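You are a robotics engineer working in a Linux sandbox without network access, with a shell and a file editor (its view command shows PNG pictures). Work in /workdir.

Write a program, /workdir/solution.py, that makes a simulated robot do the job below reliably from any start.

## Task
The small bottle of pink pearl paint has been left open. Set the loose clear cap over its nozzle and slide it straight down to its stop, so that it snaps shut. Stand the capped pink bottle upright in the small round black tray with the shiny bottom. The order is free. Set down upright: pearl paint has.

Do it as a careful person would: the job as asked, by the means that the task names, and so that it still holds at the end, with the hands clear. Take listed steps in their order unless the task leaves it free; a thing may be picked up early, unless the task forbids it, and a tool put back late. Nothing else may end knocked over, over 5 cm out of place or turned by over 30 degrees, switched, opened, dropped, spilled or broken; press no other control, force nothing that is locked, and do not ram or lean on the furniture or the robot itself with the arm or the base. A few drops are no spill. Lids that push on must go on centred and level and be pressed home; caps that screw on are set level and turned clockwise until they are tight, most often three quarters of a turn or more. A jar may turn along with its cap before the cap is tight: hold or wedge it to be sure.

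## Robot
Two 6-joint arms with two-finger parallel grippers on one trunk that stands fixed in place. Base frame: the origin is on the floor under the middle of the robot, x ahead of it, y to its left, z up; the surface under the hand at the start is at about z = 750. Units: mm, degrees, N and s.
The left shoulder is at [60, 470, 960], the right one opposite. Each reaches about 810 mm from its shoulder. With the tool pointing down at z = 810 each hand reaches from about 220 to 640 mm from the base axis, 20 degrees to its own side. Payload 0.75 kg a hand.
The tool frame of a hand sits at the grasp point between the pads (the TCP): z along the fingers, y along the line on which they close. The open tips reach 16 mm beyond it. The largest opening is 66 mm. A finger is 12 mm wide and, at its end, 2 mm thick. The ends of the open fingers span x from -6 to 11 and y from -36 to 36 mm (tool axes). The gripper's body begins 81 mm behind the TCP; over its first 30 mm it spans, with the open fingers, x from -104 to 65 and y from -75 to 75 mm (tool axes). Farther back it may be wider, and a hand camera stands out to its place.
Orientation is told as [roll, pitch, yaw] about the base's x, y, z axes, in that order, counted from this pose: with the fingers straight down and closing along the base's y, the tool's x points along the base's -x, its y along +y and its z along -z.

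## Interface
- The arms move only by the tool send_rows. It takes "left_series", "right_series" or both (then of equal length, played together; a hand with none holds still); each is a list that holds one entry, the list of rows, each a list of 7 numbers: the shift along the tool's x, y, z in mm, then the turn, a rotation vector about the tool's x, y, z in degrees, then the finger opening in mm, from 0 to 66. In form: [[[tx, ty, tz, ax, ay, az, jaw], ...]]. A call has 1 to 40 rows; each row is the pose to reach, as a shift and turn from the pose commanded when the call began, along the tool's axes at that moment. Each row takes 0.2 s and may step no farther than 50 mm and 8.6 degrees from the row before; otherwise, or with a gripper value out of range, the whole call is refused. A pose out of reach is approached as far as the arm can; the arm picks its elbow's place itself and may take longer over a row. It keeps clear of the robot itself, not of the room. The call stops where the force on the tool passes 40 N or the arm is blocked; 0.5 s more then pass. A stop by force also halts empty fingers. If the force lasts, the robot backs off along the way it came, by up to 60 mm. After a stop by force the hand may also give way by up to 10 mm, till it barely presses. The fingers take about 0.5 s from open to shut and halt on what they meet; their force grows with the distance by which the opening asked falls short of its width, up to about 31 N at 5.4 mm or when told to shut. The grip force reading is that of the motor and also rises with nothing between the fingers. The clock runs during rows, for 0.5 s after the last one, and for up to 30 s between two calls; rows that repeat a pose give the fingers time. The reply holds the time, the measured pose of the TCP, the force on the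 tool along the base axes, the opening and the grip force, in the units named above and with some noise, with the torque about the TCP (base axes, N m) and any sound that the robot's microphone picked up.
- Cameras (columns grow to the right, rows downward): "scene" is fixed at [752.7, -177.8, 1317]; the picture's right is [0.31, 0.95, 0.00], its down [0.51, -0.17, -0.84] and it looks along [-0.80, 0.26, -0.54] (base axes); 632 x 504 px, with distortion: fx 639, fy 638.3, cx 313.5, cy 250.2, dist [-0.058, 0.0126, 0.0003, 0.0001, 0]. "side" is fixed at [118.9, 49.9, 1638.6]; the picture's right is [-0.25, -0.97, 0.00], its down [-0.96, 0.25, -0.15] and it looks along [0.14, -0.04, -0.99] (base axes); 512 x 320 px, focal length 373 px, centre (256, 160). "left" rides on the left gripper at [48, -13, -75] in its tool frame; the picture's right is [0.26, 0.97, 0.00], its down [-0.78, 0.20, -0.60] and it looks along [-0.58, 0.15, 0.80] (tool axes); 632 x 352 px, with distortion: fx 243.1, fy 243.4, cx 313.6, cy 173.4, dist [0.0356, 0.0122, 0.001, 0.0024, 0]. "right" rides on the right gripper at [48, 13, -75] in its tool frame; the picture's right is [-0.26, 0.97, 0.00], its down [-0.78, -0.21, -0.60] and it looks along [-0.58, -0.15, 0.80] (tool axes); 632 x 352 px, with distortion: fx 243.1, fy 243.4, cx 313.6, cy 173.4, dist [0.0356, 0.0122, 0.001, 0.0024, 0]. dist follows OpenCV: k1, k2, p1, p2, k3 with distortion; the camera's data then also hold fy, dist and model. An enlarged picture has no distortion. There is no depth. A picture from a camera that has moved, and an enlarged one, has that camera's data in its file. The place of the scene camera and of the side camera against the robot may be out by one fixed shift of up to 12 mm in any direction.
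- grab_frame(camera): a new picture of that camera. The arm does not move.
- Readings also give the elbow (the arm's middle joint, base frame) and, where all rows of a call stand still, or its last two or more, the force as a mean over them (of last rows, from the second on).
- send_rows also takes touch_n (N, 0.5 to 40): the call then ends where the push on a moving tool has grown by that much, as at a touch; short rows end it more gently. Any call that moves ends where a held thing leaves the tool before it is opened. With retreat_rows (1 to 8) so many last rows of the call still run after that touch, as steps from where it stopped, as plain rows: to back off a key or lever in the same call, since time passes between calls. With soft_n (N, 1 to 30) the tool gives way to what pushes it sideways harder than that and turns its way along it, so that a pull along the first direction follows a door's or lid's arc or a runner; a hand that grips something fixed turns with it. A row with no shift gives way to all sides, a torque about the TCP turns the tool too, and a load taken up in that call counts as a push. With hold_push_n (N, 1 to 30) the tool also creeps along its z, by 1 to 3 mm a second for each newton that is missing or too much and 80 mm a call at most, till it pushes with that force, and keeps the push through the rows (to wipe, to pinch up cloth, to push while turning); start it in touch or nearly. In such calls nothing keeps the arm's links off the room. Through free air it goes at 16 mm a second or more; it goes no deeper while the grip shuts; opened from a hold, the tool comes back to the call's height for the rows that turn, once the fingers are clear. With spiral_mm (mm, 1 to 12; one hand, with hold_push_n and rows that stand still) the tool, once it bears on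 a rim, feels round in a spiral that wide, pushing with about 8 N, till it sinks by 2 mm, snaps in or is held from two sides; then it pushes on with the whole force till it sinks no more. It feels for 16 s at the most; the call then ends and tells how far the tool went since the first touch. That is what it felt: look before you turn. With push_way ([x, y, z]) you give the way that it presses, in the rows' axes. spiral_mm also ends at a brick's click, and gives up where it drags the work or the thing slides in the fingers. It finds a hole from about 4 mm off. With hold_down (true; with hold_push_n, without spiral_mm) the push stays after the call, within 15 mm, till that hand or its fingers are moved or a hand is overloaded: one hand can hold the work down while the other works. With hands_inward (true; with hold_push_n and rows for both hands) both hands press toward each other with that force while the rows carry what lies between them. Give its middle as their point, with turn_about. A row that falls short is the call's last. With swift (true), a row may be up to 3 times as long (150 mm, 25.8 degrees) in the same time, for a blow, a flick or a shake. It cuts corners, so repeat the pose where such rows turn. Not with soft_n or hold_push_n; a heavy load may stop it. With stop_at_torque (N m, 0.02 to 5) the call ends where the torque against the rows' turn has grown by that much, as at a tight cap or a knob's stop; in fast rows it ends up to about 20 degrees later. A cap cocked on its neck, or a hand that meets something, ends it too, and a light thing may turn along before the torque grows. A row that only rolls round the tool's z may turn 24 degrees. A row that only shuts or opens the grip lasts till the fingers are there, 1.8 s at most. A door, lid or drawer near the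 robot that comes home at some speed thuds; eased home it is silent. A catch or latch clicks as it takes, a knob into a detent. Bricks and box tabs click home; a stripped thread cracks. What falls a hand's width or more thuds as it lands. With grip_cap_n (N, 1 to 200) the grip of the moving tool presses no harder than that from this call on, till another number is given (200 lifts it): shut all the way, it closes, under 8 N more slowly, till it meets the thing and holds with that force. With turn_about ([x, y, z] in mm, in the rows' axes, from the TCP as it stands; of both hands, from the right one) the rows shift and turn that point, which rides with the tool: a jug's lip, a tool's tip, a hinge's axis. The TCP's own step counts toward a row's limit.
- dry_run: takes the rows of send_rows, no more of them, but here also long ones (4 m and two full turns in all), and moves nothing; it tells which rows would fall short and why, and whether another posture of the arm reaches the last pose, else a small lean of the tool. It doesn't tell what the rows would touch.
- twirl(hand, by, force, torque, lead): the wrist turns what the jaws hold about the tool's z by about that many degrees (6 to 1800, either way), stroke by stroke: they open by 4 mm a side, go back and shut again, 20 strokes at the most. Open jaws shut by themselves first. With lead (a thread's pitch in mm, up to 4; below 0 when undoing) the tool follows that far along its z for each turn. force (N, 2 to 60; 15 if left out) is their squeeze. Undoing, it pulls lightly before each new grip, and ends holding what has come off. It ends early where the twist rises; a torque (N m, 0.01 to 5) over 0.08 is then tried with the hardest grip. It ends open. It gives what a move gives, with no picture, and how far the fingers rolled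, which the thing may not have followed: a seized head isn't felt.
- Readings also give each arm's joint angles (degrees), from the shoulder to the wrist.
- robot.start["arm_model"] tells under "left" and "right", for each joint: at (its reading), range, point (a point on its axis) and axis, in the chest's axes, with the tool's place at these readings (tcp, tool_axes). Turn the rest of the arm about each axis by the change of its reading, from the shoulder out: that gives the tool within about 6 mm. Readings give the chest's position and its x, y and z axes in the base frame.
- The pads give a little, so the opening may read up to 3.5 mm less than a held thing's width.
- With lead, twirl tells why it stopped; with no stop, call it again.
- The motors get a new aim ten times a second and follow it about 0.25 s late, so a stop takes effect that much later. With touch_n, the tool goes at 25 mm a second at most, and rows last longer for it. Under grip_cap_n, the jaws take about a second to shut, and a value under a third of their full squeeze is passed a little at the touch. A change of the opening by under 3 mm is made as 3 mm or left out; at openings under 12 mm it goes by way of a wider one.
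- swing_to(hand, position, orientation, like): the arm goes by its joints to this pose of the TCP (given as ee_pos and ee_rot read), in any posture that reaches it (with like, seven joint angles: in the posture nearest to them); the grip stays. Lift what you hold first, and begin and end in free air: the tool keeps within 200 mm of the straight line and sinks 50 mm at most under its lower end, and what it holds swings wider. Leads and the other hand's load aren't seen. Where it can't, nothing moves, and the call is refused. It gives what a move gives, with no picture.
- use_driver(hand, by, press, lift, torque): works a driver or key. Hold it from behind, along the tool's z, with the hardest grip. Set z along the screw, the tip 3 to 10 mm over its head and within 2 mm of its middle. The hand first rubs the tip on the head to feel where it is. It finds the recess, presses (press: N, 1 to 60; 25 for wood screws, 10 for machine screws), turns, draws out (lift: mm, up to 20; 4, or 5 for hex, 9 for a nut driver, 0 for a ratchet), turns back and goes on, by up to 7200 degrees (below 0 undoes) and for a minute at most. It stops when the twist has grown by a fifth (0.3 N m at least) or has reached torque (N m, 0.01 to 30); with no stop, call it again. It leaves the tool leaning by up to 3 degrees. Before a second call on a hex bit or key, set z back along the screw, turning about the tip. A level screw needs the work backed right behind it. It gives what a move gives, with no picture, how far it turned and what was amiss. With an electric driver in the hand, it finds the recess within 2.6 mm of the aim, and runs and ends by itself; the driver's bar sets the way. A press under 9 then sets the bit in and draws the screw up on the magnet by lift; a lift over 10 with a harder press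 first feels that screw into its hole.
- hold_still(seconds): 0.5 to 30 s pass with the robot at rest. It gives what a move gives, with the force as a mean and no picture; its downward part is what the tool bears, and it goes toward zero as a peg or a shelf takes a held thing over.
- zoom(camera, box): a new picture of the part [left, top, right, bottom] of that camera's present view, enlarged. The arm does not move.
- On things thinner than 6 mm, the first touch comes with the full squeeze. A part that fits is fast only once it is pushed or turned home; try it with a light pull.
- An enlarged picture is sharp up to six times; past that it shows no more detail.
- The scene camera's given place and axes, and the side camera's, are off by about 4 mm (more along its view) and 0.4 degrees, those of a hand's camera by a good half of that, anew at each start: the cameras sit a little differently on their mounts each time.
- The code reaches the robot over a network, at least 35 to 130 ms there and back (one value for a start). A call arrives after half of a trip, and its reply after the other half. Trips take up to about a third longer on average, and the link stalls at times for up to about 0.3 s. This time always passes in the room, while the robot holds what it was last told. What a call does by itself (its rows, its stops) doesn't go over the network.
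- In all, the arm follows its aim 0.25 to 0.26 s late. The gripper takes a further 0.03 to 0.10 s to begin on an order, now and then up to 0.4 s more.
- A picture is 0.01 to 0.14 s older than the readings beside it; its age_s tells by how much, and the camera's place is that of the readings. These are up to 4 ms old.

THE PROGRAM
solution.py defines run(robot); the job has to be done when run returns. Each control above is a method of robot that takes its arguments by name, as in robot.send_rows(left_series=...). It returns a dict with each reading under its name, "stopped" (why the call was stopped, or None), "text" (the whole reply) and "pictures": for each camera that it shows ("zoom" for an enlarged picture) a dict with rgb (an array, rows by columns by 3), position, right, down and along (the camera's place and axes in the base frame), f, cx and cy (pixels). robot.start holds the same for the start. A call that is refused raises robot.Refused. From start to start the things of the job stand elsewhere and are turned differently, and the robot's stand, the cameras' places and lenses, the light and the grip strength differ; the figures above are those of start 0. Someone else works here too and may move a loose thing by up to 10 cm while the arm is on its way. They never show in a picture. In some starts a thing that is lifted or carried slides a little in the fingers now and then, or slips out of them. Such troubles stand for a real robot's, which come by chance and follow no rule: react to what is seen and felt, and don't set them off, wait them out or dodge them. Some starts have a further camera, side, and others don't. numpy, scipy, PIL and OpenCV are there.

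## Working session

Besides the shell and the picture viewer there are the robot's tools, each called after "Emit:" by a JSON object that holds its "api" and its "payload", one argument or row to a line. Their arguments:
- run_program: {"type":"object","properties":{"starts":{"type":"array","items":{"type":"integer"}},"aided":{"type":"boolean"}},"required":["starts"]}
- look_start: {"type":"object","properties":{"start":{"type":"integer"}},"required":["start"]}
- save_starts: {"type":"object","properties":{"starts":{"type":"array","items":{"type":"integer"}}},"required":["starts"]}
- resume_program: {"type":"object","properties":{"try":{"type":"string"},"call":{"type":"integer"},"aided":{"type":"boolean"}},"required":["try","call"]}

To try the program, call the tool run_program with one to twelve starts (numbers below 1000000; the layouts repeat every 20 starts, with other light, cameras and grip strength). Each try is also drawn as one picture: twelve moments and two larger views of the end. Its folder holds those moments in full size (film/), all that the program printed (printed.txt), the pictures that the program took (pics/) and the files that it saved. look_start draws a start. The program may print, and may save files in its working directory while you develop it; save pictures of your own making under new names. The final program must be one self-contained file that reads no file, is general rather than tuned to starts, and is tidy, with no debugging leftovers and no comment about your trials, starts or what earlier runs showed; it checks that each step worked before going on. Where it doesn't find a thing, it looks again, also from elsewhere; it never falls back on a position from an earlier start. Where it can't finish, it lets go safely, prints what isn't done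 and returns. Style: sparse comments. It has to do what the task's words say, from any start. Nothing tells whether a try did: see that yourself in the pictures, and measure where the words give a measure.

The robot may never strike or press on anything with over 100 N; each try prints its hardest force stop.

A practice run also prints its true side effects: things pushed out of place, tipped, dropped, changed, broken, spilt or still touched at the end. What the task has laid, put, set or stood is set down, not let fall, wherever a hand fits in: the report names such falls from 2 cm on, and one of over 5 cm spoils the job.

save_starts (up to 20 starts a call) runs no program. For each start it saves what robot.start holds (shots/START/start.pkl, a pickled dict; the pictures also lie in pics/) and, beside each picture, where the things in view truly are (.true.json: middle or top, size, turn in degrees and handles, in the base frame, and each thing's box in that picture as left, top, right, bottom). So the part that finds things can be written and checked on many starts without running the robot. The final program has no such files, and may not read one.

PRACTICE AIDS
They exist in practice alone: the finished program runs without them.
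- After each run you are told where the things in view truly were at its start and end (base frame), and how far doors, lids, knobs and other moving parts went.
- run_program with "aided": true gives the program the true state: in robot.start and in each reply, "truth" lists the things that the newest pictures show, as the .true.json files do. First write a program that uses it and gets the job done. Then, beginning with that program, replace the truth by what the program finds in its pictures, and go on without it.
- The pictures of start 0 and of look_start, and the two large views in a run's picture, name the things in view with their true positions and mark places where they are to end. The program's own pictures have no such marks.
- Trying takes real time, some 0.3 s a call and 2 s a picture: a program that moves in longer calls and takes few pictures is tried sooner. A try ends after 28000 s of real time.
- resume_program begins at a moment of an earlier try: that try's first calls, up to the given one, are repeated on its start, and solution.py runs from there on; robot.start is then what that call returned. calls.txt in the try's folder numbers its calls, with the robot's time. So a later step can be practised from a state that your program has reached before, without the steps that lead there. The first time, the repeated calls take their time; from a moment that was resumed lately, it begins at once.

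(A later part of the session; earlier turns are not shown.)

```bash
cd /workdir && cat src/a_*.py src/b_*.py src/c_*.py
```

```text
"""Cap the pink pearl paint bottle and stand it in the black tray."""
import copy
from collections import namedtuple

import cv2
import numpy as np
from scipy.spatial.transform import Rotation

TABLE = 750.0
PLATE_EDGE, PLATE_TOP = 200.0, 790.0  # the plate that the arms stand on
UP = np.array([0.0, 0.0, 1.0])
DOWN = np.diag([-1.0, 1.0, -1.0])


def turn(vector):
    return cv2.Rodrigues(np.radians(np.asarray(vector, float)))[0]


def turn_vector(R):
    return Rotation.from_matrix(R).as_rotvec(degrees=True)


def unit(v):
    return v / (np.linalg.norm(v) + 1e-12)


def angle_between(a, b):
    return np.degrees(np.arctan2(np.linalg.norm(np.cross(a, b)), a @ b))


def turn_onto(a, b):
    return turn(unit(np.cross(a, b)) * angle_between(a, b))


def heading(yaw):
    return turn(yaw * UP)[:, 0]


def azimuth(v):
    return np.degrees(np.arctan2(v[1], v[0]))


def apart(a, b):
    return np.linalg.norm((a - b)[:2])


def at_height(p, z):
    return np.array([p[0], p[1], z])


def tool_axes(yaw, tilt=0.0):
    """Fingers down, leaning by tilt so that they point along yaw."""
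    return turn(yaw * UP) @ turn([0, -tilt, 0]) @ DOWN


def tilt_of(up):
    """The lean of the fingers against an upward direction that is given in the tool's axes."""
    return np.degrees(np.arctan2(-up[0], -up[2]))


# ---------------------------------------------------------------- shapes

# Pictures are read as pinkness, blueness and brightness of the logarithmic colours.
CHANNELS = np.float32([[0.5, -1, 0.5], [-0.5, 0, 0.5], [1 / 3, 1 / 3, 1 / 3]])
PINK, COOL, BRIGHT = range(3)
EDGE_WEIGHTS = np.float32([2.0, 2.0, 1.0])

# A shape is a set of convex parts; a sign tells whether a part has more of the colour than its surroundings.
Shape = namedtuple('Shape', 'name parts signs channel contrast grain middle')


class Sighting(namedtuple('Sighting', 'shape foot axes score share', defaults=(1.0, 1.0))):
    @property
    def axis(self):
        return self.axes[:, 2]

    @property
    def middle(self):
        return self.foot + self.axes @ self.shape.middle

    @property
    def upright(self):
        return angle_between(self.axis, UP) < 12

    @property
    def clouds(self):
        return [self.foot + part @ self.axes.T for part in self.shape.parts]


def lathe(*profile, sides=40):
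    a = np.linspace(0, 2 * np.pi, sides, endpoint=False)
    return np.vstack([np.c_[r * np.cos(a), r * np.sin(a), np.full(sides, z)] for r, z in profile])


def fingers(opening):
    finger = np.array([[x, y + opening / 2, z] for xs, ys, z in (((-2, 8), (0, 1.85), 16), ((-24.3, 20.1), (6.4, 29.8), -45))
                       for x in xs for y in ys])
    return Shape('fingers', [finger, finger * [1, -1, 1]], [1, 1], COOL, 0.01, 1.0, np.array([3.0, 0, 10]))


LABEL, SEAT = (6.0, 39.45), 65.2  # heights on the bottle: the label's edges and the stop of the cap
BOTTLE = Shape('pink bottle',
               [lathe((12.78, LABEL[0]), (12.78, LABEL[1])),
                lathe((12.85, LABEL[1]), (12.85, 42.1), (12.17, 47.6), (10.16, 52.2), (7.25, 54.1)),
                lathe((7.69, 53.5), (7.69, 62.5), (7.05, 65.0)),
                lathe((4.53, 65.4), (4.1, 69.5), (1.1, 82.8))],
               [-1, 1, 0, 0.4], PINK, 0.02, 1.0, 45 * UP)
OTHER_BOTTLE = BOTTLE._replace(name='blue bottle')
CAP = Shape('cap',
            [lathe((7.4, 0), (6.92, 7.6), (6.2, 11.3), (3.84, 15.3)), lathe((3.14, 15.3), (2.93, 18.9), (1.92, 20.6))],
            [1, 0], PINK, 0.004, 0.5, 9 * UP)
TRAY = Shape('tray', [lathe((47, 11), (47, 12), sides=8)], [1], COOL, 0.03, 2.0, 12 * UP)


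# ---------------------------------------------------------------- pictures

class View:
    """A picture without distortion, with its camera's place."""

    def __init__(self, picture):
        self.rgb = picture['rgb']
        self.size = np.array(self.rgb.shape[1::-1])
        self.place = np.array(picture['position'], float)
        self.axes = np.array([picture[k] for k in ('right', 'down', 'along')], float)
        self.f = picture['f']
        self.centre = np.array([picture['cx'], picture['cy']]) - 0.5
        self.fingers = []
        self.cache = {}

    def smooth(self, blur):
        if blur not in self.cache:
            self.cache[blur] = cv2.GaussianBlur(self.rgb.astype(np.float32), (0, 0), blur) + 8
        return self.cache[blur]

    def colours(self, blur):
        return np.log(self.smooth(blur)) @ CHANNELS.T

    def sample(self, uv, blur):
        return cv2.remap(self.smooth(blur), uv.astype(np.float32), None, cv2.INTER_LINEAR,
                         borderMode=cv2.BORDER_REPLICATE)

    def project(self, points):
        d = (points - self.place) @ self.axes.T
        return self.centre + self.f * d[..., :2] / np.maximum(d[..., 2:], 5.0)

    def lift(self, uv, z):
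        ray = np.r_[(uv - self.centre) / self.f, 1] @ self.axes
        return self.place + ray * (z - self.place[2]) / min(ray[2], -1e-3)

    def scale(self, point):
        return self.f / max((point - self.place) @ self.axes[2], 5.0)

    def shows(self, uv, margin=0):
        return np.all((uv >= margin) & (uv <= self.size - 1 - margin), axis=-1)

    def hull(self, cloud):
        uv = self.project(cloud)
        order = cv2.convexHull(uv.astype(np.float32), returnPoints=False)[:, 0]
        side = np.roll(uv[order], -1, 0) - uv[order]
        length = np.linalg.norm(side, axis=1)
        return order, uv[order], length, side[:, ::-1] * [1, -1] / (length[:, None] + 1e-9)

    def hidden(self, uv, cloud, margin):
        _, corners, length, normals = self.hull(cloud)
        keep = length > 1e-3
        return (uv @ normals[keep].T - (corners * normals).sum(1)[keep]).max(1) < margin

    def open_area(self, clouds, margin):
        mask = np.ones(self.rgb.shape[:2], np.uint8)
        for cloud in clouds:
            cv2.fillConvexPoly(mask, np.round(self.hull(cloud)[1]).astype(np.int32), 0)
        return cv2.erode(mask, np.ones((2 * margin + 1,) * 2, np.uint8))


def outline(view, shape, origin, axes, cover):
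    """Visible edge points of a shape (in its own axes), their normals and their colour's sign."""
    clouds = [origin + part @ axes.T for part in shape.parts]
    depth = [np.linalg.norm(cloud.mean(0) - view.place) for cloud in clouds]
    spacing = np.clip(shape.grain * view.scale(origin), 2, 5)
    cover = [(cloud, 4) for cloud in cover]
    points, normals, signs = [], [], []
    for k in np.argsort(depth):
        order, _, length, normal = view.hull(clouds[k])
        ends = np.cumsum(length)
        along = np.arange(0, ends[-1], max(spacing, ends[-1] / 1500))
        i = np.searchsorted(ends, along, side='right')
        a, b = order[i], np.roll(order, -1)[i]
        share = 1 - (ends[i] - along) / length[i]
        far = (clouds[k] - view.place) @ view.axes[2]
        share = share * far[a] / (share * far[a] + (1 - share) * far[b])
        body = shape.parts[k][a] + share[:, None] * (shape.parts[k][b] - shape.parts[k][a])
        uv = view.project(origin + body @ axes.T)
        seen = view.shows(uv, 4)
        for cloud, margin in cover:
            seen &= ~view.hidden(uv, cloud, margin)
        cover.append((clouds[k], 2))
        points.append(body[seen])
        normals.append(normal[i][seen])
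        signs.append(np.full(seen.sum(), shape.signs[k]))
    return np.vstack(points), np.vstack(normals), np.concatenate(signs)


def slide(view, shape, origin, guesses, cover, reach):
    """Slides the outline over the picture, for each guess of the axes; best matches first."""
    scale = view.scale(origin)
    shrink = max(1.0, shape.grain * scale)
    small = lambda image: cv2.resize(image, None, fx=1 / shrink, fy=1 / shrink, interpolation=cv2.INTER_AREA)
    colour = cv2.GaussianBlur(small(view.colours(1.0)[..., shape.channel]), (0, 0), 1.0)
    slope = np.dstack(np.gradient(colour)[::-1])
    slope /= np.linalg.norm(slope, axis=2, keepdims=True) + shape.contrast
    slope *= small(view.open_area(cover, int(2 * shrink)))[..., None]
    pad = int(reach * scale / shrink) + 1
    slope = np.pad(slope, ((pad, pad), (pad, pad), (0, 0))).astype(np.float32)
    matches = []
    for axes in guesses:
        start = origin - axes @ shape.middle
        body, normals, signs = outline(view, shape, start, axes, [])
        if np.abs(signs).sum() < 8:
            continue
        cells = np.round((view.project(start + body @ axes.T) + 0.5) / shrink - 0.5).astype(int)
        cells = np.clip(cells, 0, np.array(colour.shape[::-1]) - 1)
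        kernel = np.zeros(colour.shape + (2,), np.float32)
        np.add.at(kernel, (cells[:, 1], cells[:, 0]), -normals * signs[:, None] / np.abs(signs).sum())
        scores = cv2.matchTemplate(slope, kernel, cv2.TM_CCORR)
        _, score, _, best = cv2.minMaxLoc(scores)
        shift = (np.array(best) - pad) * shrink / scale @ view.axes[:2]
        matches.append((score, start + shift, axes))
    return sorted(matches, key=lambda match: -match[0])


def edge_offsets(view, shape, uv, normals, signs, reach):
    """How far along each normal the picture's edge lies, and how clear that edge is."""
    stride = max(1.0, reach / 5)
    steps = np.arange(-6, 7) * stride if reach > 5 else np.arange(-reach - 1, reach + 2.0)
    rgb = view.sample(uv[:, None] + steps[None, :, None] * normals[:, None], 2.0 if stride > 2 else 1.0)
    colours = (np.log(rgb) if reach > 5 else rgb / rgb.mean(1, keepdims=True)) @ CHANNELS.T
    slope = (colours[:, :-2] - colours[:, 2:]) / 2
    strength = np.linalg.norm(slope * EDGE_WEIGHTS, axis=2)
    if reach > 5:
        signed = slope[..., shape.channel] * signs[:, None] * EDGE_WEIGHTS[shape.channel]
        strength = np.where(signs[:, None] != 0, np.maximum(signed, 0), 0.3 * strength)
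    steps = steps[1:-1]
    best = (strength * np.exp(-0.5 * (steps / reach) ** 2)).argmax(1).clip(1, len(steps) - 2)
    before, peak, after = (strength[np.arange(len(uv)), best + k] for k in (-1, 0, 1))
    fine = (0.5 * (after - before) / np.maximum(2 * peak - before - after, 1e-6)).clip(-1, 1)
    return steps[best] + fine * stride, peak / (peak + 0.02)


def refine(view, shape, origin, axes, cover, doubt, frame=np.eye(3)):
    """Fits the outline to the edges; doubt is how far shift and turn may stray along the frame's axes."""
    stiffness = np.kron(np.eye(2), frame) @ np.diag(np.asarray(doubt, float) ** -2) @ np.kron(np.eye(2), frame).T
    moved = np.zeros(6)
    grain = shape.grain * view.scale(origin)
    for reach in [max(6.0, k * grain) for k in (4, 3, 2, 1.5)] + [4, 3, 2, 2]:
        body, normals, signs = outline(view, shape, origin, axes, cover)
        if len(body) < 20:
            return None
        points = origin + body @ axes.T
        offsets, clear = edge_offsets(view, shape, view.project(points), normals, signs, reach)
        d = (points - view.place) @ view.axes.T
        pull = np.c_[normals, -(normals * d[:, :2]).sum(1) / d[:, 2]] @ view.axes * view.f / d[:, 2:]
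        pivot = origin + axes @ shape.middle
        jacobian = np.c_[pull, np.radians(np.cross(points - pivot, pull))]
        step, spread = np.zeros(6), 0.35 * reach
        for width in (3, 1.5, 1, 1):
            weights = clear / (1 + ((jacobian @ step - offsets) / (width * spread)) ** 2) / (2 * spread) ** 2
            step = np.linalg.solve((jacobian.T * weights) @ jacobian + stiffness,
                                   (jacobian.T * weights) @ offsets - stiffness @ moved)
        moved += step
        axes = turn(step[3:]) @ axes
        origin = pivot + step[:3] - axes @ shape.middle
    uv = view.project(origin + np.vstack(shape.parts) @ axes.T)
    free = view.shows(uv)
    for cloud in cover:
        free &= ~view.hidden(uv, cloud, 0)
    return Sighting(shape, origin, axes, agreement(view, shape, origin, axes, cover), free.mean())


def agreement(view, shape, origin, axes, cover):
    """From 0 to 1: how well the picture's colour changes across the outline as it should."""
    body, normals, signs = outline(view, shape, origin, axes, cover)
    if np.abs(signs).sum() < 15:
        return 0.0
    uv = view.project(origin + body @ axes.T)
    gap = max(2.0, 1.2 * shape.grain * view.scale(origin))
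    ways = np.stack([-normals, normals, normals[:, ::-1] * [1, -1], normals[:, ::-1] * [-1, 1]], 1)
    colour = np.log(view.sample(uv[:, None] + gap * ways, 2.0 if gap > 3 else 1.0)) @ CHANNELS[shape.channel]
    across, along = colour[:, 0] - colour[:, 1], colour[:, 2] - colour[:, 3]
    return float(signs @ (across / (np.hypot(across, along) + 2 * shape.contrast)) / np.abs(signs).sum())


def match(view, shape, middle, guesses, reach, doubt, cover=(), frame=np.eye(3), tries=1):
    cover = view.fingers + list(cover)
    found = [refine(view, shape, origin, axes, cover, doubt, frame)
             for _, origin, axes in slide(view, shape, middle, guesses, cover, reach)[:tries]]
    return max(filter(None, found), key=lambda s: s.score, default=None)


def ring_colour(view, seen, radius, height):
    """The colour of a ring on a round thing, where it faces the camera."""
    ring = seen.foot + lathe((radius, height)) @ seen.axes.T
    facing = (ring - ring.mean(0)) @ (view.place - ring.mean(0))
    uv = view.project(ring[facing > 0.6 * facing.max()])
    return np.median(np.log(view.sample(uv[None], 1.0)[0]) @ CHANNELS.T, 0)


def likeness(view, seen, cover):
    """Ranks the fits of a shape; 0 for one that has the wrong colours."""
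    if seen.shape is TRAY:
        return seen.score + 0.2 * seen.share
    if seen.shape is not CAP:
        blue = ring_colour(view, seen, 12.2, 47)[COOL] > 0.1
        shoulder = seen.upright or ring_colour(view, seen, 10.5, 51)[PINK] > 0.14
        return seen.score * (shoulder and blue == (seen.shape is OTHER_BOTTLE))
    # The clear cap fills its outline with a faint pink, and nothing round it has that tint.
    scale = view.scale(seen.middle)
    free = view.open_area(view.fingers + list(cover), 3) > 0
    away = cv2.distanceTransform(view.open_area(seen.clouds, 0), cv2.DIST_L2, 3) / scale
    inside, around = free & (away == 0), free & (away > 0) & (away < 8)
    if min(inside.sum(), around.sum()) < 10:
        return 0.0
    colours = view.colours(max(1, round(0.4 * scale)))
    colours = colours - np.median(colours[around], 0)
    tint = np.median(colours[inside], 0)
    tinted = np.clip(2 * np.abs(colours[..., PINK]) / max(tint[PINK], 0.02) - 0.5, 0, 1)
    total = seen.score + tinted[inside].sum() / (inside.sum() + tinted[around].sum())
    return (total + 0.05 * seen.upright) * (total > 1.22 and tint[PINK] < 0.13 and tint[BRIGHT] > -0.15)


def candidates(view, shape):
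    """Places on the table that have the shape's colours, likeliest first."""
    x, y = np.meshgrid(np.arange(180, 640, 2.0), np.arange(-380, 440, 2.0), indexing='ij')
    grid = np.dstack([x, y, np.full_like(x, TABLE + shape.middle[2])])
    uv = view.project(grid).astype(np.float32)
    seen = cv2.remap(view.open_area(view.fingers, 4), uv, None, cv2.INTER_NEAREST).astype(np.float32)
    if seen.sum() < 500:
        return []
    colours = np.log(view.sample(uv, 0.8)) @ CHANNELS.T
    pink, cool, bright = np.moveaxis(colours - np.median(colours[seen > 0], 0), 2, 0)

    def around(values, mm):
        return cv2.GaussianBlur((values * seen).astype(np.float32), (0, 0), mm / 2)

    if shape is CAP:
        spots = np.stack([around(c, 3) / np.maximum(around(1, 3), 0.7) for c in (pink, cool, bright)])
        rings = np.stack([np.roll(spots, np.round(9 * heading(a)[:2]).astype(int), (1, 2)) for a in range(0, 360, 30)])
        rosy, pale, _ = spots - np.percentile(rings, 75, axis=0)
        light = spots[2] - np.median(rings[:, 2], 0)
        score = np.minimum(rosy / 0.04, 1) + np.clip(pale / 0.2, -0.5, 0.3) + 4 * np.minimum(light + 0.05, 0)
        score -= 8 * np.percentile(np.abs(rings[:, 0]), 75, axis=0) + 3 * (1 - around(1, 4))
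        score -= 3 * around((np.abs(around(pink, 1.5)) > 0.18) | (bright > 1.2), 6)
    elif shape is TRAY:
        score = around((around(cool, 2) > 0.06) & (bright < -0.2) & (np.abs(around(pink, 3)) < 0.15) & (x > 200), 25)
        score -= around(bright > 0.5, 25)
    else:
        paint = (pink > 0.15) & (cool > 0.35) if shape is OTHER_BOTTLE else (pink > 0.25) & (cool < 0.35)
        score = around(paint, 6) * (0.5 + np.minimum(10 * around(pink < -0.08, 15), 0.5))
    score = score * seen
    window = np.ones((31, 31) if shape is TRAY else (15, 15), np.uint8)
    peaks = (score >= cv2.dilate(score, window)) & (score > 0.33)
    return list(grid[peaks][np.argsort(-score[peaks])])
```

```bash
cd /workdir && cat src/d_*.py src/e_*.py
```

```text
# ---------------------------------------------------------------- arms

class Setback(Exception):
    """A step did not work; the table has to be looked at afresh."""


class Arm:
    """Kinematics of one arm, in the frame of its readings."""
    JOINTS = [0, 1, 3, 4, 5, 6]

    def __init__(self, start, side):
        model = start['arm_model'][side]
        chest, centre = np.array(start['chest axes']).T, np.array(start['chest position'])
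        self.zero = np.array(model['at'])[self.JOINTS]
        self.limits = np.array(model['range'], float)[self.JOINTS]
        self.limits[4, 0] = 4.0  # a straight wrist would flip over
        self.points = np.array(model['point'])[self.JOINTS] @ chest.T + centre
        self.axes = np.array([unit(chest @ model['axis'][k]) for k in self.JOINTS])
        self.tcp = chest @ model['tcp'] + centre
        self.tool = Rotation.from_matrix(chest @ np.array(model['tool_axes']).T).as_matrix()
        self.shoulder = self.points[1]
        self.wrist = self.tool.T @ (self.points[4] - self.tcp)
        self.length = np.linalg.norm(self.points[[2, 4]] - self.points[[1, 2]], axis=1).sum()

    def forward(self, q):
        """Position, axes and the Jacobian (mm and degrees per degree) of the tool."""
        R, shift, axes, points = np.eye(3), np.zeros(3), [], []
        for axis, point, angle in zip(self.axes, self.points, q - self.zero):
            axes.append(R @ axis)
            points.append(R @ point + shift)
            step = turn(axis * angle)
            shift = shift + R @ (point - step @ point)
            R = R @ step
        p = R @ self.tcp + shift
        return p, R @ self.tool, np.hstack([np.radians(np.cross(axes, p - points)), axes]).T

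    def inverse(self, p, R, q):
        q = np.array(q, float)
        for _ in range(50):
            at, axes, jacobian = self.forward(q)
            error = np.r_[p - at, turn_vector(R @ axes.T)]
            if np.abs(error).max() < 1e-3:
                return q
            step = np.linalg.solve(jacobian.T @ jacobian + 1e-6 * np.eye(6), jacobian.T @ error)
            q += step / max(1, np.abs(step).max() / 15)
        return None

    def slack(self, p, R):
        return self.length - np.linalg.norm(p + R @ self.wrist - self.shoulder)

    def posture(self, p, R):
        """Joint angles for that pose with the elbow up, or None."""
        if self.slack(p, R) < 6:
            return None
        seed = self.zero.copy()
        seed[0] += self.axes[0, 2] * (azimuth(p + R @ self.wrist - self.shoulder) - azimuth(self.tcp - self.shoulder))
        twist = self.forward(seed)[1].T @ R
        seed[5] += np.sign(self.axes[5] @ self.tool[:, 2]) * azimuth([twist[0, 0] + twist[1, 1], twist[1, 0] - twist[0, 1]])
        q = self.inverse(p, R, seed)
        if q is None:
            return None
        q[5] = (q[5] + 180) % 360 - 180
        return q if np.all((q > self.limits[:, 0] + 6) & (q < self.limits[:, 1] - 6)) else None


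class Camera:
    def __init__(self, robot, name):
        self.robot, self.name = robot, name
        self.lens = View(robot.start['pictures'][name])

    def snap(self, box):
        return View(self.robot.zoom(camera=self.name, box=[int(round(v)) for v in box])['pictures']['zoom'])

    def placed(self, view):
        return view

    def look(self, points=None, margin=0.0):
        """A picture enlarged on the points, or the whole view; None if they are outside it."""
        size = self.lens.size
        if points is None:
            return self.placed(self.snap([0, 0, *size]))
        lens = self.placed(copy.copy(self.lens))
        uv = lens.project(points)
        if lens.shows(uv).mean() < 0.3:
            return None
        spare = margin * lens.scale(points.mean(0))
        low, high = np.maximum(uv.min(0) - spare, 0), np.minimum(uv.max(0) + spare, size)
        half = size * np.clip(((high - low) / size).max(), 1 / 6, 1) / 2
        centre = np.clip((low + high) / 2, half, size - half)
        return self.placed(self.snap([*(centre - half), *(centre + half)]))


class Hand(Camera):
    """One arm with its gripper and camera. Poses are corrected by what the camera has shown of the table."""
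    # Degrees that each joint gives under one newton metre.
    GIVE = np.array([0.2, 0.2, 0.2, 0.3, 0.3, 0.3])

    def __init__(self, robot, side):
        super().__init__(robot, side)
        self.sign = 1 if side == 'left' else -1
        self.arm = Arm(robot.start, side)
        self.reading = robot.start
        self.lean, self.rise = np.eye(3), 0.0
        self.mount, self.calibrated = (np.zeros(3), np.eye(3)), False
        self.aim, self.aim_known = self.read_pose(), False
        self.jaw = 66.0
        p, R = self.read_pose()
        self.lens.place, self.lens.axes = R.T @ (self.lens.place - p), self.lens.axes @ R
        # How far each joint stays off its command while its angle falls and while it grows.
        self.lag = np.array([[0.12, 2.6, 0.6, 0.1, 0.1, 0.2], [-0.12, 0.35, -0.1, -0.1, -0.1, -0.2]])

    def read(self, name):
        return np.array(self.reading[f'{self.name}_{name}'], float)

    @property
    def opening(self):
        return float(self.read('opening'))

    def read_pose(self):
        return self.read('ee_pos'), Rotation.from_euler('xyz', self.read('ee_rot'), degrees=True).as_matrix() @ DOWN

    def pose(self):
        p, R = self.read_pose()
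        return p + self.rise * UP, self.lean @ R

    def raw(self, p, R):
        return p - self.rise * UP, self.lean.T @ R

    def joints(self):
        read = self.read('joint angles')[Arm.JOINTS]
        q = self.arm.inverse(*self.read_pose(), read)
        return read if q is None else q

    def posture(self, p, R):
        q = self.arm.posture(*self.raw(p, R))
        if q is None:
            raise Setback(f'a place is beyond the reach of the {self.name} arm')
        return q

    def swing(self, p, R):
        like = np.insert(self.posture(p, R), 2, 0.0)
        p, R = self.raw(p, R)
        rpy = Rotation.from_matrix(R @ DOWN).as_euler('xyz', degrees=True)
        self.reading = self.robot.swing_to(hand=self.name, position=p.tolist(), orientation=rpy.tolist(), like=like.tolist())
        self.aim, self.aim_known = (p, R), True
        self.check_stop()

    def check_stop(self):
        if self.reading['stopped']:
            self.abandon(f'was stopped: {self.reading["stopped"]}')

    def abandon(self, why):
        self.aim, self.aim_known = self.read_pose(), False
        raise Setback(f'the {self.name} arm {why}')

    def send(self, poses):
        """Commands a run of poses, cut into rows and calls that the robot accepts."""
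        path = [self.aim]
        for p, R in poses:
            p0, R0 = path[-1]
            spin = turn_vector(R @ R0.T)
            parts = int(max(np.linalg.norm(p - p0) / 35, np.linalg.norm(spin) / 8)) + 1
            path += [(p0 + (p - p0) * k / parts, turn(spin * k / parts) @ R0) for k in range(1, parts + 1)]
        for first in range(1, len(path), 40):
            (p0, R0), chunk = self.aim, path[first:first + 40]
            rows = [np.r_[R0.T @ (p - p0), turn_vector(R0.T @ R), self.jaw].tolist() for p, R in chunk]
            self.reading = self.robot.send_rows(**{self.name + '_series': [rows]})
            self.aim = chunk[-1]
            self.check_stop()

    def shift(self, by):
        self.send([(self.aim[0] + by, self.aim[1])])

    def trail(self, change):
        return self.lag.mean(0) + np.clip(change / 0.06, -1, 1) * (self.lag[1] - self.lag[0]) / 2

    def go(self, p=None, R=None, step=14.0, load=None):
        """Moves in a straight line, commanding each joint ahead by what its friction and weight take."""
        here, axes = self.pose()
        p, R = here if p is None else p, axes if R is None else R
        start, goal = self.joints(), self.posture(p, R)
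        count = int(max(3, np.linalg.norm(p - here) / step + 1, np.abs(goal - start).max() / 5 + 1))
        path = [start]
        for share in np.arange(1, count + 1) / count:
            blend = start + (goal - start) * share
            q = self.arm.inverse(here + (p - here) * share - self.rise * UP, self.arm.forward(blend)[1], blend)
            path.append(blend if q is None else q)
        changes = np.diff(path, axis=0) * count
        commands = path[1:] - self.trail(changes)
        if load:
            commands -= self.GIVE * np.degrees(self.arm.forward(start)[2][2]) * load / 1000
        before = self.arm.inverse(*self.aim, start)
        if before is not None:
            commands[0] += 0.25 * (before - start + path[1] - commands[0])
        self.send([self.arm.forward(q)[:2] for q in [*commands, commands[-1]]])
        if np.linalg.norm(self.pose()[0] - p) > 25:
            self.abandon('does not follow')
        if load is None and self.aim_known and np.linalg.norm(p - here) > 12:
            reached = self.joints()
            for j in np.flatnonzero((np.abs(changes[-1]) > 0.06) & ((reached - start) * np.sign(changes[-1]) > 0.05)):
                way = int(changes[-1, j] > 0)
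                self.lag[way, j] += 0.3 * np.clip(reached[j] - commands[-1, j] - self.lag[way, j], -0.4, 0.4)

    def part_way(self, p, R, share):
        """The pose that the tool has that far along the way to (p, R)."""
        here, q = self.pose()[0], self.joints()
        return here + share * (p - here), self.lean @ self.arm.forward(q + share * (self.posture(p, R) - q))[1]

    def settle(self, p, R, tolerance=0.7, step=14.0):
        for _ in range(5):
            self.go(p, R, step)
            if np.linalg.norm(self.pose()[0] - p) < tolerance:
                break

    def grip(self, opening):
        if opening != self.jaw:
            self.jaw = float(opening)
            self.send([self.aim] * 4)

    def bear_down(self, p, R, force, lowest):
        """Sinks along the vertical through p until something bears that force; False if nothing does."""
        load = 0.0
        for _ in range(20 + int(self.pose()[0][2] - lowest)):
            height = self.pose()[0][2]
            if height < lowest:
                break
            self.go(at_height(p, height - 1.5), R, load=load)
            sank = height - self.pose()[0][2]
            if sank < 0.5 and load >= force:
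                return True
            load = min(force, load + max(3.0, load / 2)) if sank < 0.5 else load if sank < 2.5 else 0.0
        return False

    def to_room(self, held):
        p, R = self.pose()
        return held._replace(foot=p + R @ held.foot, axes=R @ held.axes)

    def to_tool(self, seen):
        p, R = self.pose()
        return seen._replace(foot=R.T @ (seen.foot - p), axes=R.T @ seen.axes)

    def snap(self, box):
        view = super().snap(box)
        p, R = self.read_pose()
        view.place, view.axes = R.T @ (view.place - p), view.axes @ R
        return view

    def placed(self, view):
        (p, R), (offset, twist) = self.pose(), self.mount
        view.place = p + R @ twist.T @ (view.place - offset)
        view.axes = view.axes @ twist @ R.T
        view.fingers = [p + part @ R.T for part in fingers(self.opening).parts]
        return view

    def calibrate(self):
        """Finds, once, how the camera sits on the gripper from the outline of the open fingers."""
        if self.calibrated:
            return
        shape = fingers(self.opening)
        centre, half = self.lens.project(shape.middle), self.lens.size / 5
        view = self.snap([*(centre - half), *(centre + half)])
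        seen = match(view, shape, shape.middle, [np.eye(3)], 5, [2, 2, 3, 0.2, 0.2, 0.2])
        self.calibrated = seen is not None and seen.score > 0.35
        if self.calibrated:
            self.mount = seen.foot, seen.axes

    def level(self, seen, floor):
        """Takes a thing that stands on the floor as the measure of vertical and of height; gives it corrected."""
        p = self.pose()[0]
        fix = turn_onto(seen.axis, UP)
        foot = p + fix @ (seen.foot - p)
        if angle_between(fix @ self.lean @ UP, UP) > 10 or abs(self.rise + floor - foot[2]) > 30:
            return seen
        self.lean = fix @ self.lean
        self.rise += floor - foot[2]
        return seen._replace(foot=at_height(foot, floor), axes=fix @ seen.axes)


# ---------------------------------------------------------------- planning

CRUISE = TABLE + 138
PINCH = np.array([2.0, 0.0, 11.0])

# How high on a thing it is pinched, how wide the fingers stand on their way in, how high its middle is when it lies,
# how far its top dips then, and with what leans it may be put down so that it still comes to stand.
Grip = namedtuple('Grip', 'height opening rest dip leans')
GRIP = {CAP.name: Grip(8.5, 32.0, 5.0, 4.5, (18, 26)), BOTTLE.name: Grip(27.0, 44.0, 12.8, 0.0, (0,))}
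Plan = namedtuple('Plan', 'effort hand first last goal')


def girth(shape):
    return np.vstack(shape.parts)[:, 0].max()


def standing(shape, foot):
    return Sighting(shape, foot, np.eye(3))


def lying(shape, spot, yaw):
    axes = turn(yaw * UP) @ turn([0, 90 + GRIP[shape.name].dip, 0])
    return Sighting(shape, spot + GRIP[shape.name].rest * UP - axes @ shape.middle, axes)


def cap_on(bottle):
    return Sighting(CAP, bottle.foot + SEAT * bottle.axis, bottle.axes)


def gripper_points(opening):
    """Points on the fingers, on the gripper's body and on the camera's line of sight."""
    share = np.linspace(0, 1, 7)[:, None, None]
    jaws = [part[:4] + share * (part[4:] - part[:4]) for part in fingers(opening).parts]
    body = [[x, y, z] for x in np.linspace(-104, 65, 9) for y in np.linspace(-75, 75, 8) for z in (-81, -111)]
    camera = [[x, y, z] for x, z in ((65, -62), (48, -75)) for y in (-35, 0, 35)]
    sight = PINCH + share[1:, 0] * [46, 0, -86]
    return np.vstack([*jaws[0], *jaws[1], body, camera, sight])


def bulk(seen):
    """Balls (x, y, z, radius) that fill a thing."""
    if seen.shape is TRAY:
        balls = [[*(43 * heading(a) + 7 * UP), 5] for a in range(0, 360, 10)]
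    elif seen.shape is CAP:
        balls = [[0, 0, 9, 10]]
    else:
        balls = [[0, 0, z, r] for z, r in ((12, 14), (27, 14), (42, 14), (58, 9), (70, 9), (80, 8))]
    balls = np.array(balls, float)
    return np.c_[seen.foot + balls[:, :3] @ seen.axes.T, balls[:, 3]]


def clearance(points, others):
    if not others:
        return 100.0
    balls = np.vstack([bulk(seen) for seen in others])
    return (np.linalg.norm(points[:, None] - balls[:, :3], axis=2) - balls[:, 3]).min()


def grip_place(seen, R):
    """Where the tool has to be, with those axes, to pinch the thing while the tips stay off what it rests on."""
    grip = GRIP[seen.shape.name]
    p = seen.foot + grip.height * seen.axis - R @ PINCH
    tips = p + np.array([[x, y * (grip.opening / 2 + 2), 16] for x in (-2, 8) for y in (-1, 1)]) @ R.T
    if seen.upright:
        return p + R[:, 2] / R[2, 2] * max(0.0, seen.foot[2] + 3.5 - tips[:, 2].min())
    return p + UP * max(0.0, seen.middle[2] - 0.8 * grip.rest - tips[:, 2].min())


def way_in(p, R):
    """The places passed on the way down to p: at cruising height with p in view, and a little short of p."""
    near = p - 42 * R[:, 2]
    climb = max(0.0, CRUISE - near[2])
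    return near + climb * (R[:, 2] / R[2, 2] if tilt_of(R[2]) > 0 else UP), near


def strain(hand, seen, R, others):
    """How awkward it is to hold the thing with those axes; infinite if it cannot be done."""
    p = grip_place(seen, R)
    far, near = way_in(p, R)
    slack = min(hand.arm.slack(*hand.raw(place, R)) for place in (far, near, p))
    points = gripper_points(GRIP[seen.shape.name].opening) @ R.T
    body = (p + points)[points @ R[:, 2] < -50]
    headroom = (body[:, 2] - np.where(body[:, 0] < PLATE_EDGE, PLATE_TOP, TABLE)).min() - 6
    on_plate = np.all((p + points)[:, [0, 2]] < [PLATE_EDGE + 3, PLATE_TOP + 3], axis=1).any()
    if slack < 12 or headroom < 4 or on_plate:
        return np.inf
    room = min(clearance(place + points, others) for place in (far, (far + near) / 2, near, (near + p) / 2, p))
    postures = [hand.arm.posture(*hand.raw(place, R)) for place in (p, far)] if room > 3 else [None]
    if any(q is None or abs(q[5]) > 160 or q[4] < 20 for q in postures):
        return np.inf
    q = postures[0]
    return ((max(0, 50 - slack) / 10) ** 2 + (max(0, 30 - min(room, headroom)) / 5) ** 2 + (max(0, 40 - q[4]) / 10) ** 2
            + abs(q[5]) / 90 + abs(q[3]) / 45 + (tilt_of(R[2]) / 17) ** 2)


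def best_stance(hand, seen, tilt, others):
    """(strain, axes) of the easiest way to hold a thing with the fingers at that angle to its axis."""
    outward = azimuth(seen.foot - hand.arm.shoulder)
    options = [(0.0, tool_axes(outward + swing, tilt)) for swing in range(-150, 151, 15)]
    if not seen.upright:
        across = turn_onto(UP, seen.axis) @ tool_axes(azimuth(seen.axis) + (180 if tilt < 0 else 0), tilt)
        rolls = (0,) if seen.shape is CAP else (0, -10, 10, -20, 20)
        options = [(abs(roll) / 3, turn(roll * seen.axis) @ across) for roll in rolls]
    return min(((extra + strain(hand, seen, R, others), R) for extra, R in options), key=lambda option: option[0])


def best_carry(hands, start, goal, start_others, goal_others):
    """The easiest plan for taking a thing from one place to another, or None."""
    tilts = (0, 10, 20, 28, 35) if start.upright else [way * a for a in range(42, 139, 6) for way in (1, -1)]
    leans = GRIP[start.shape.name].leans if goal.upright and not start.upright else (0,)
    plans = []
    for hand in hands:
        for tilt in tilts:
            first, R0 = best_stance(hand, start, tilt, start_others)
            for lean in leans:
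                if first < np.inf and (abs(tilt) - lean < 60 or not goal.upright):
                    last, R1 = best_stance(hand, goal, tilt - np.sign(tilt) * lean, goal_others)
                    plans.append(Plan(first + last + lean / 2, hand, R0, R1, goal))
    return min((plan for plan in plans if plan.effort < np.inf), key=lambda plan: plan.effort, default=None)
```

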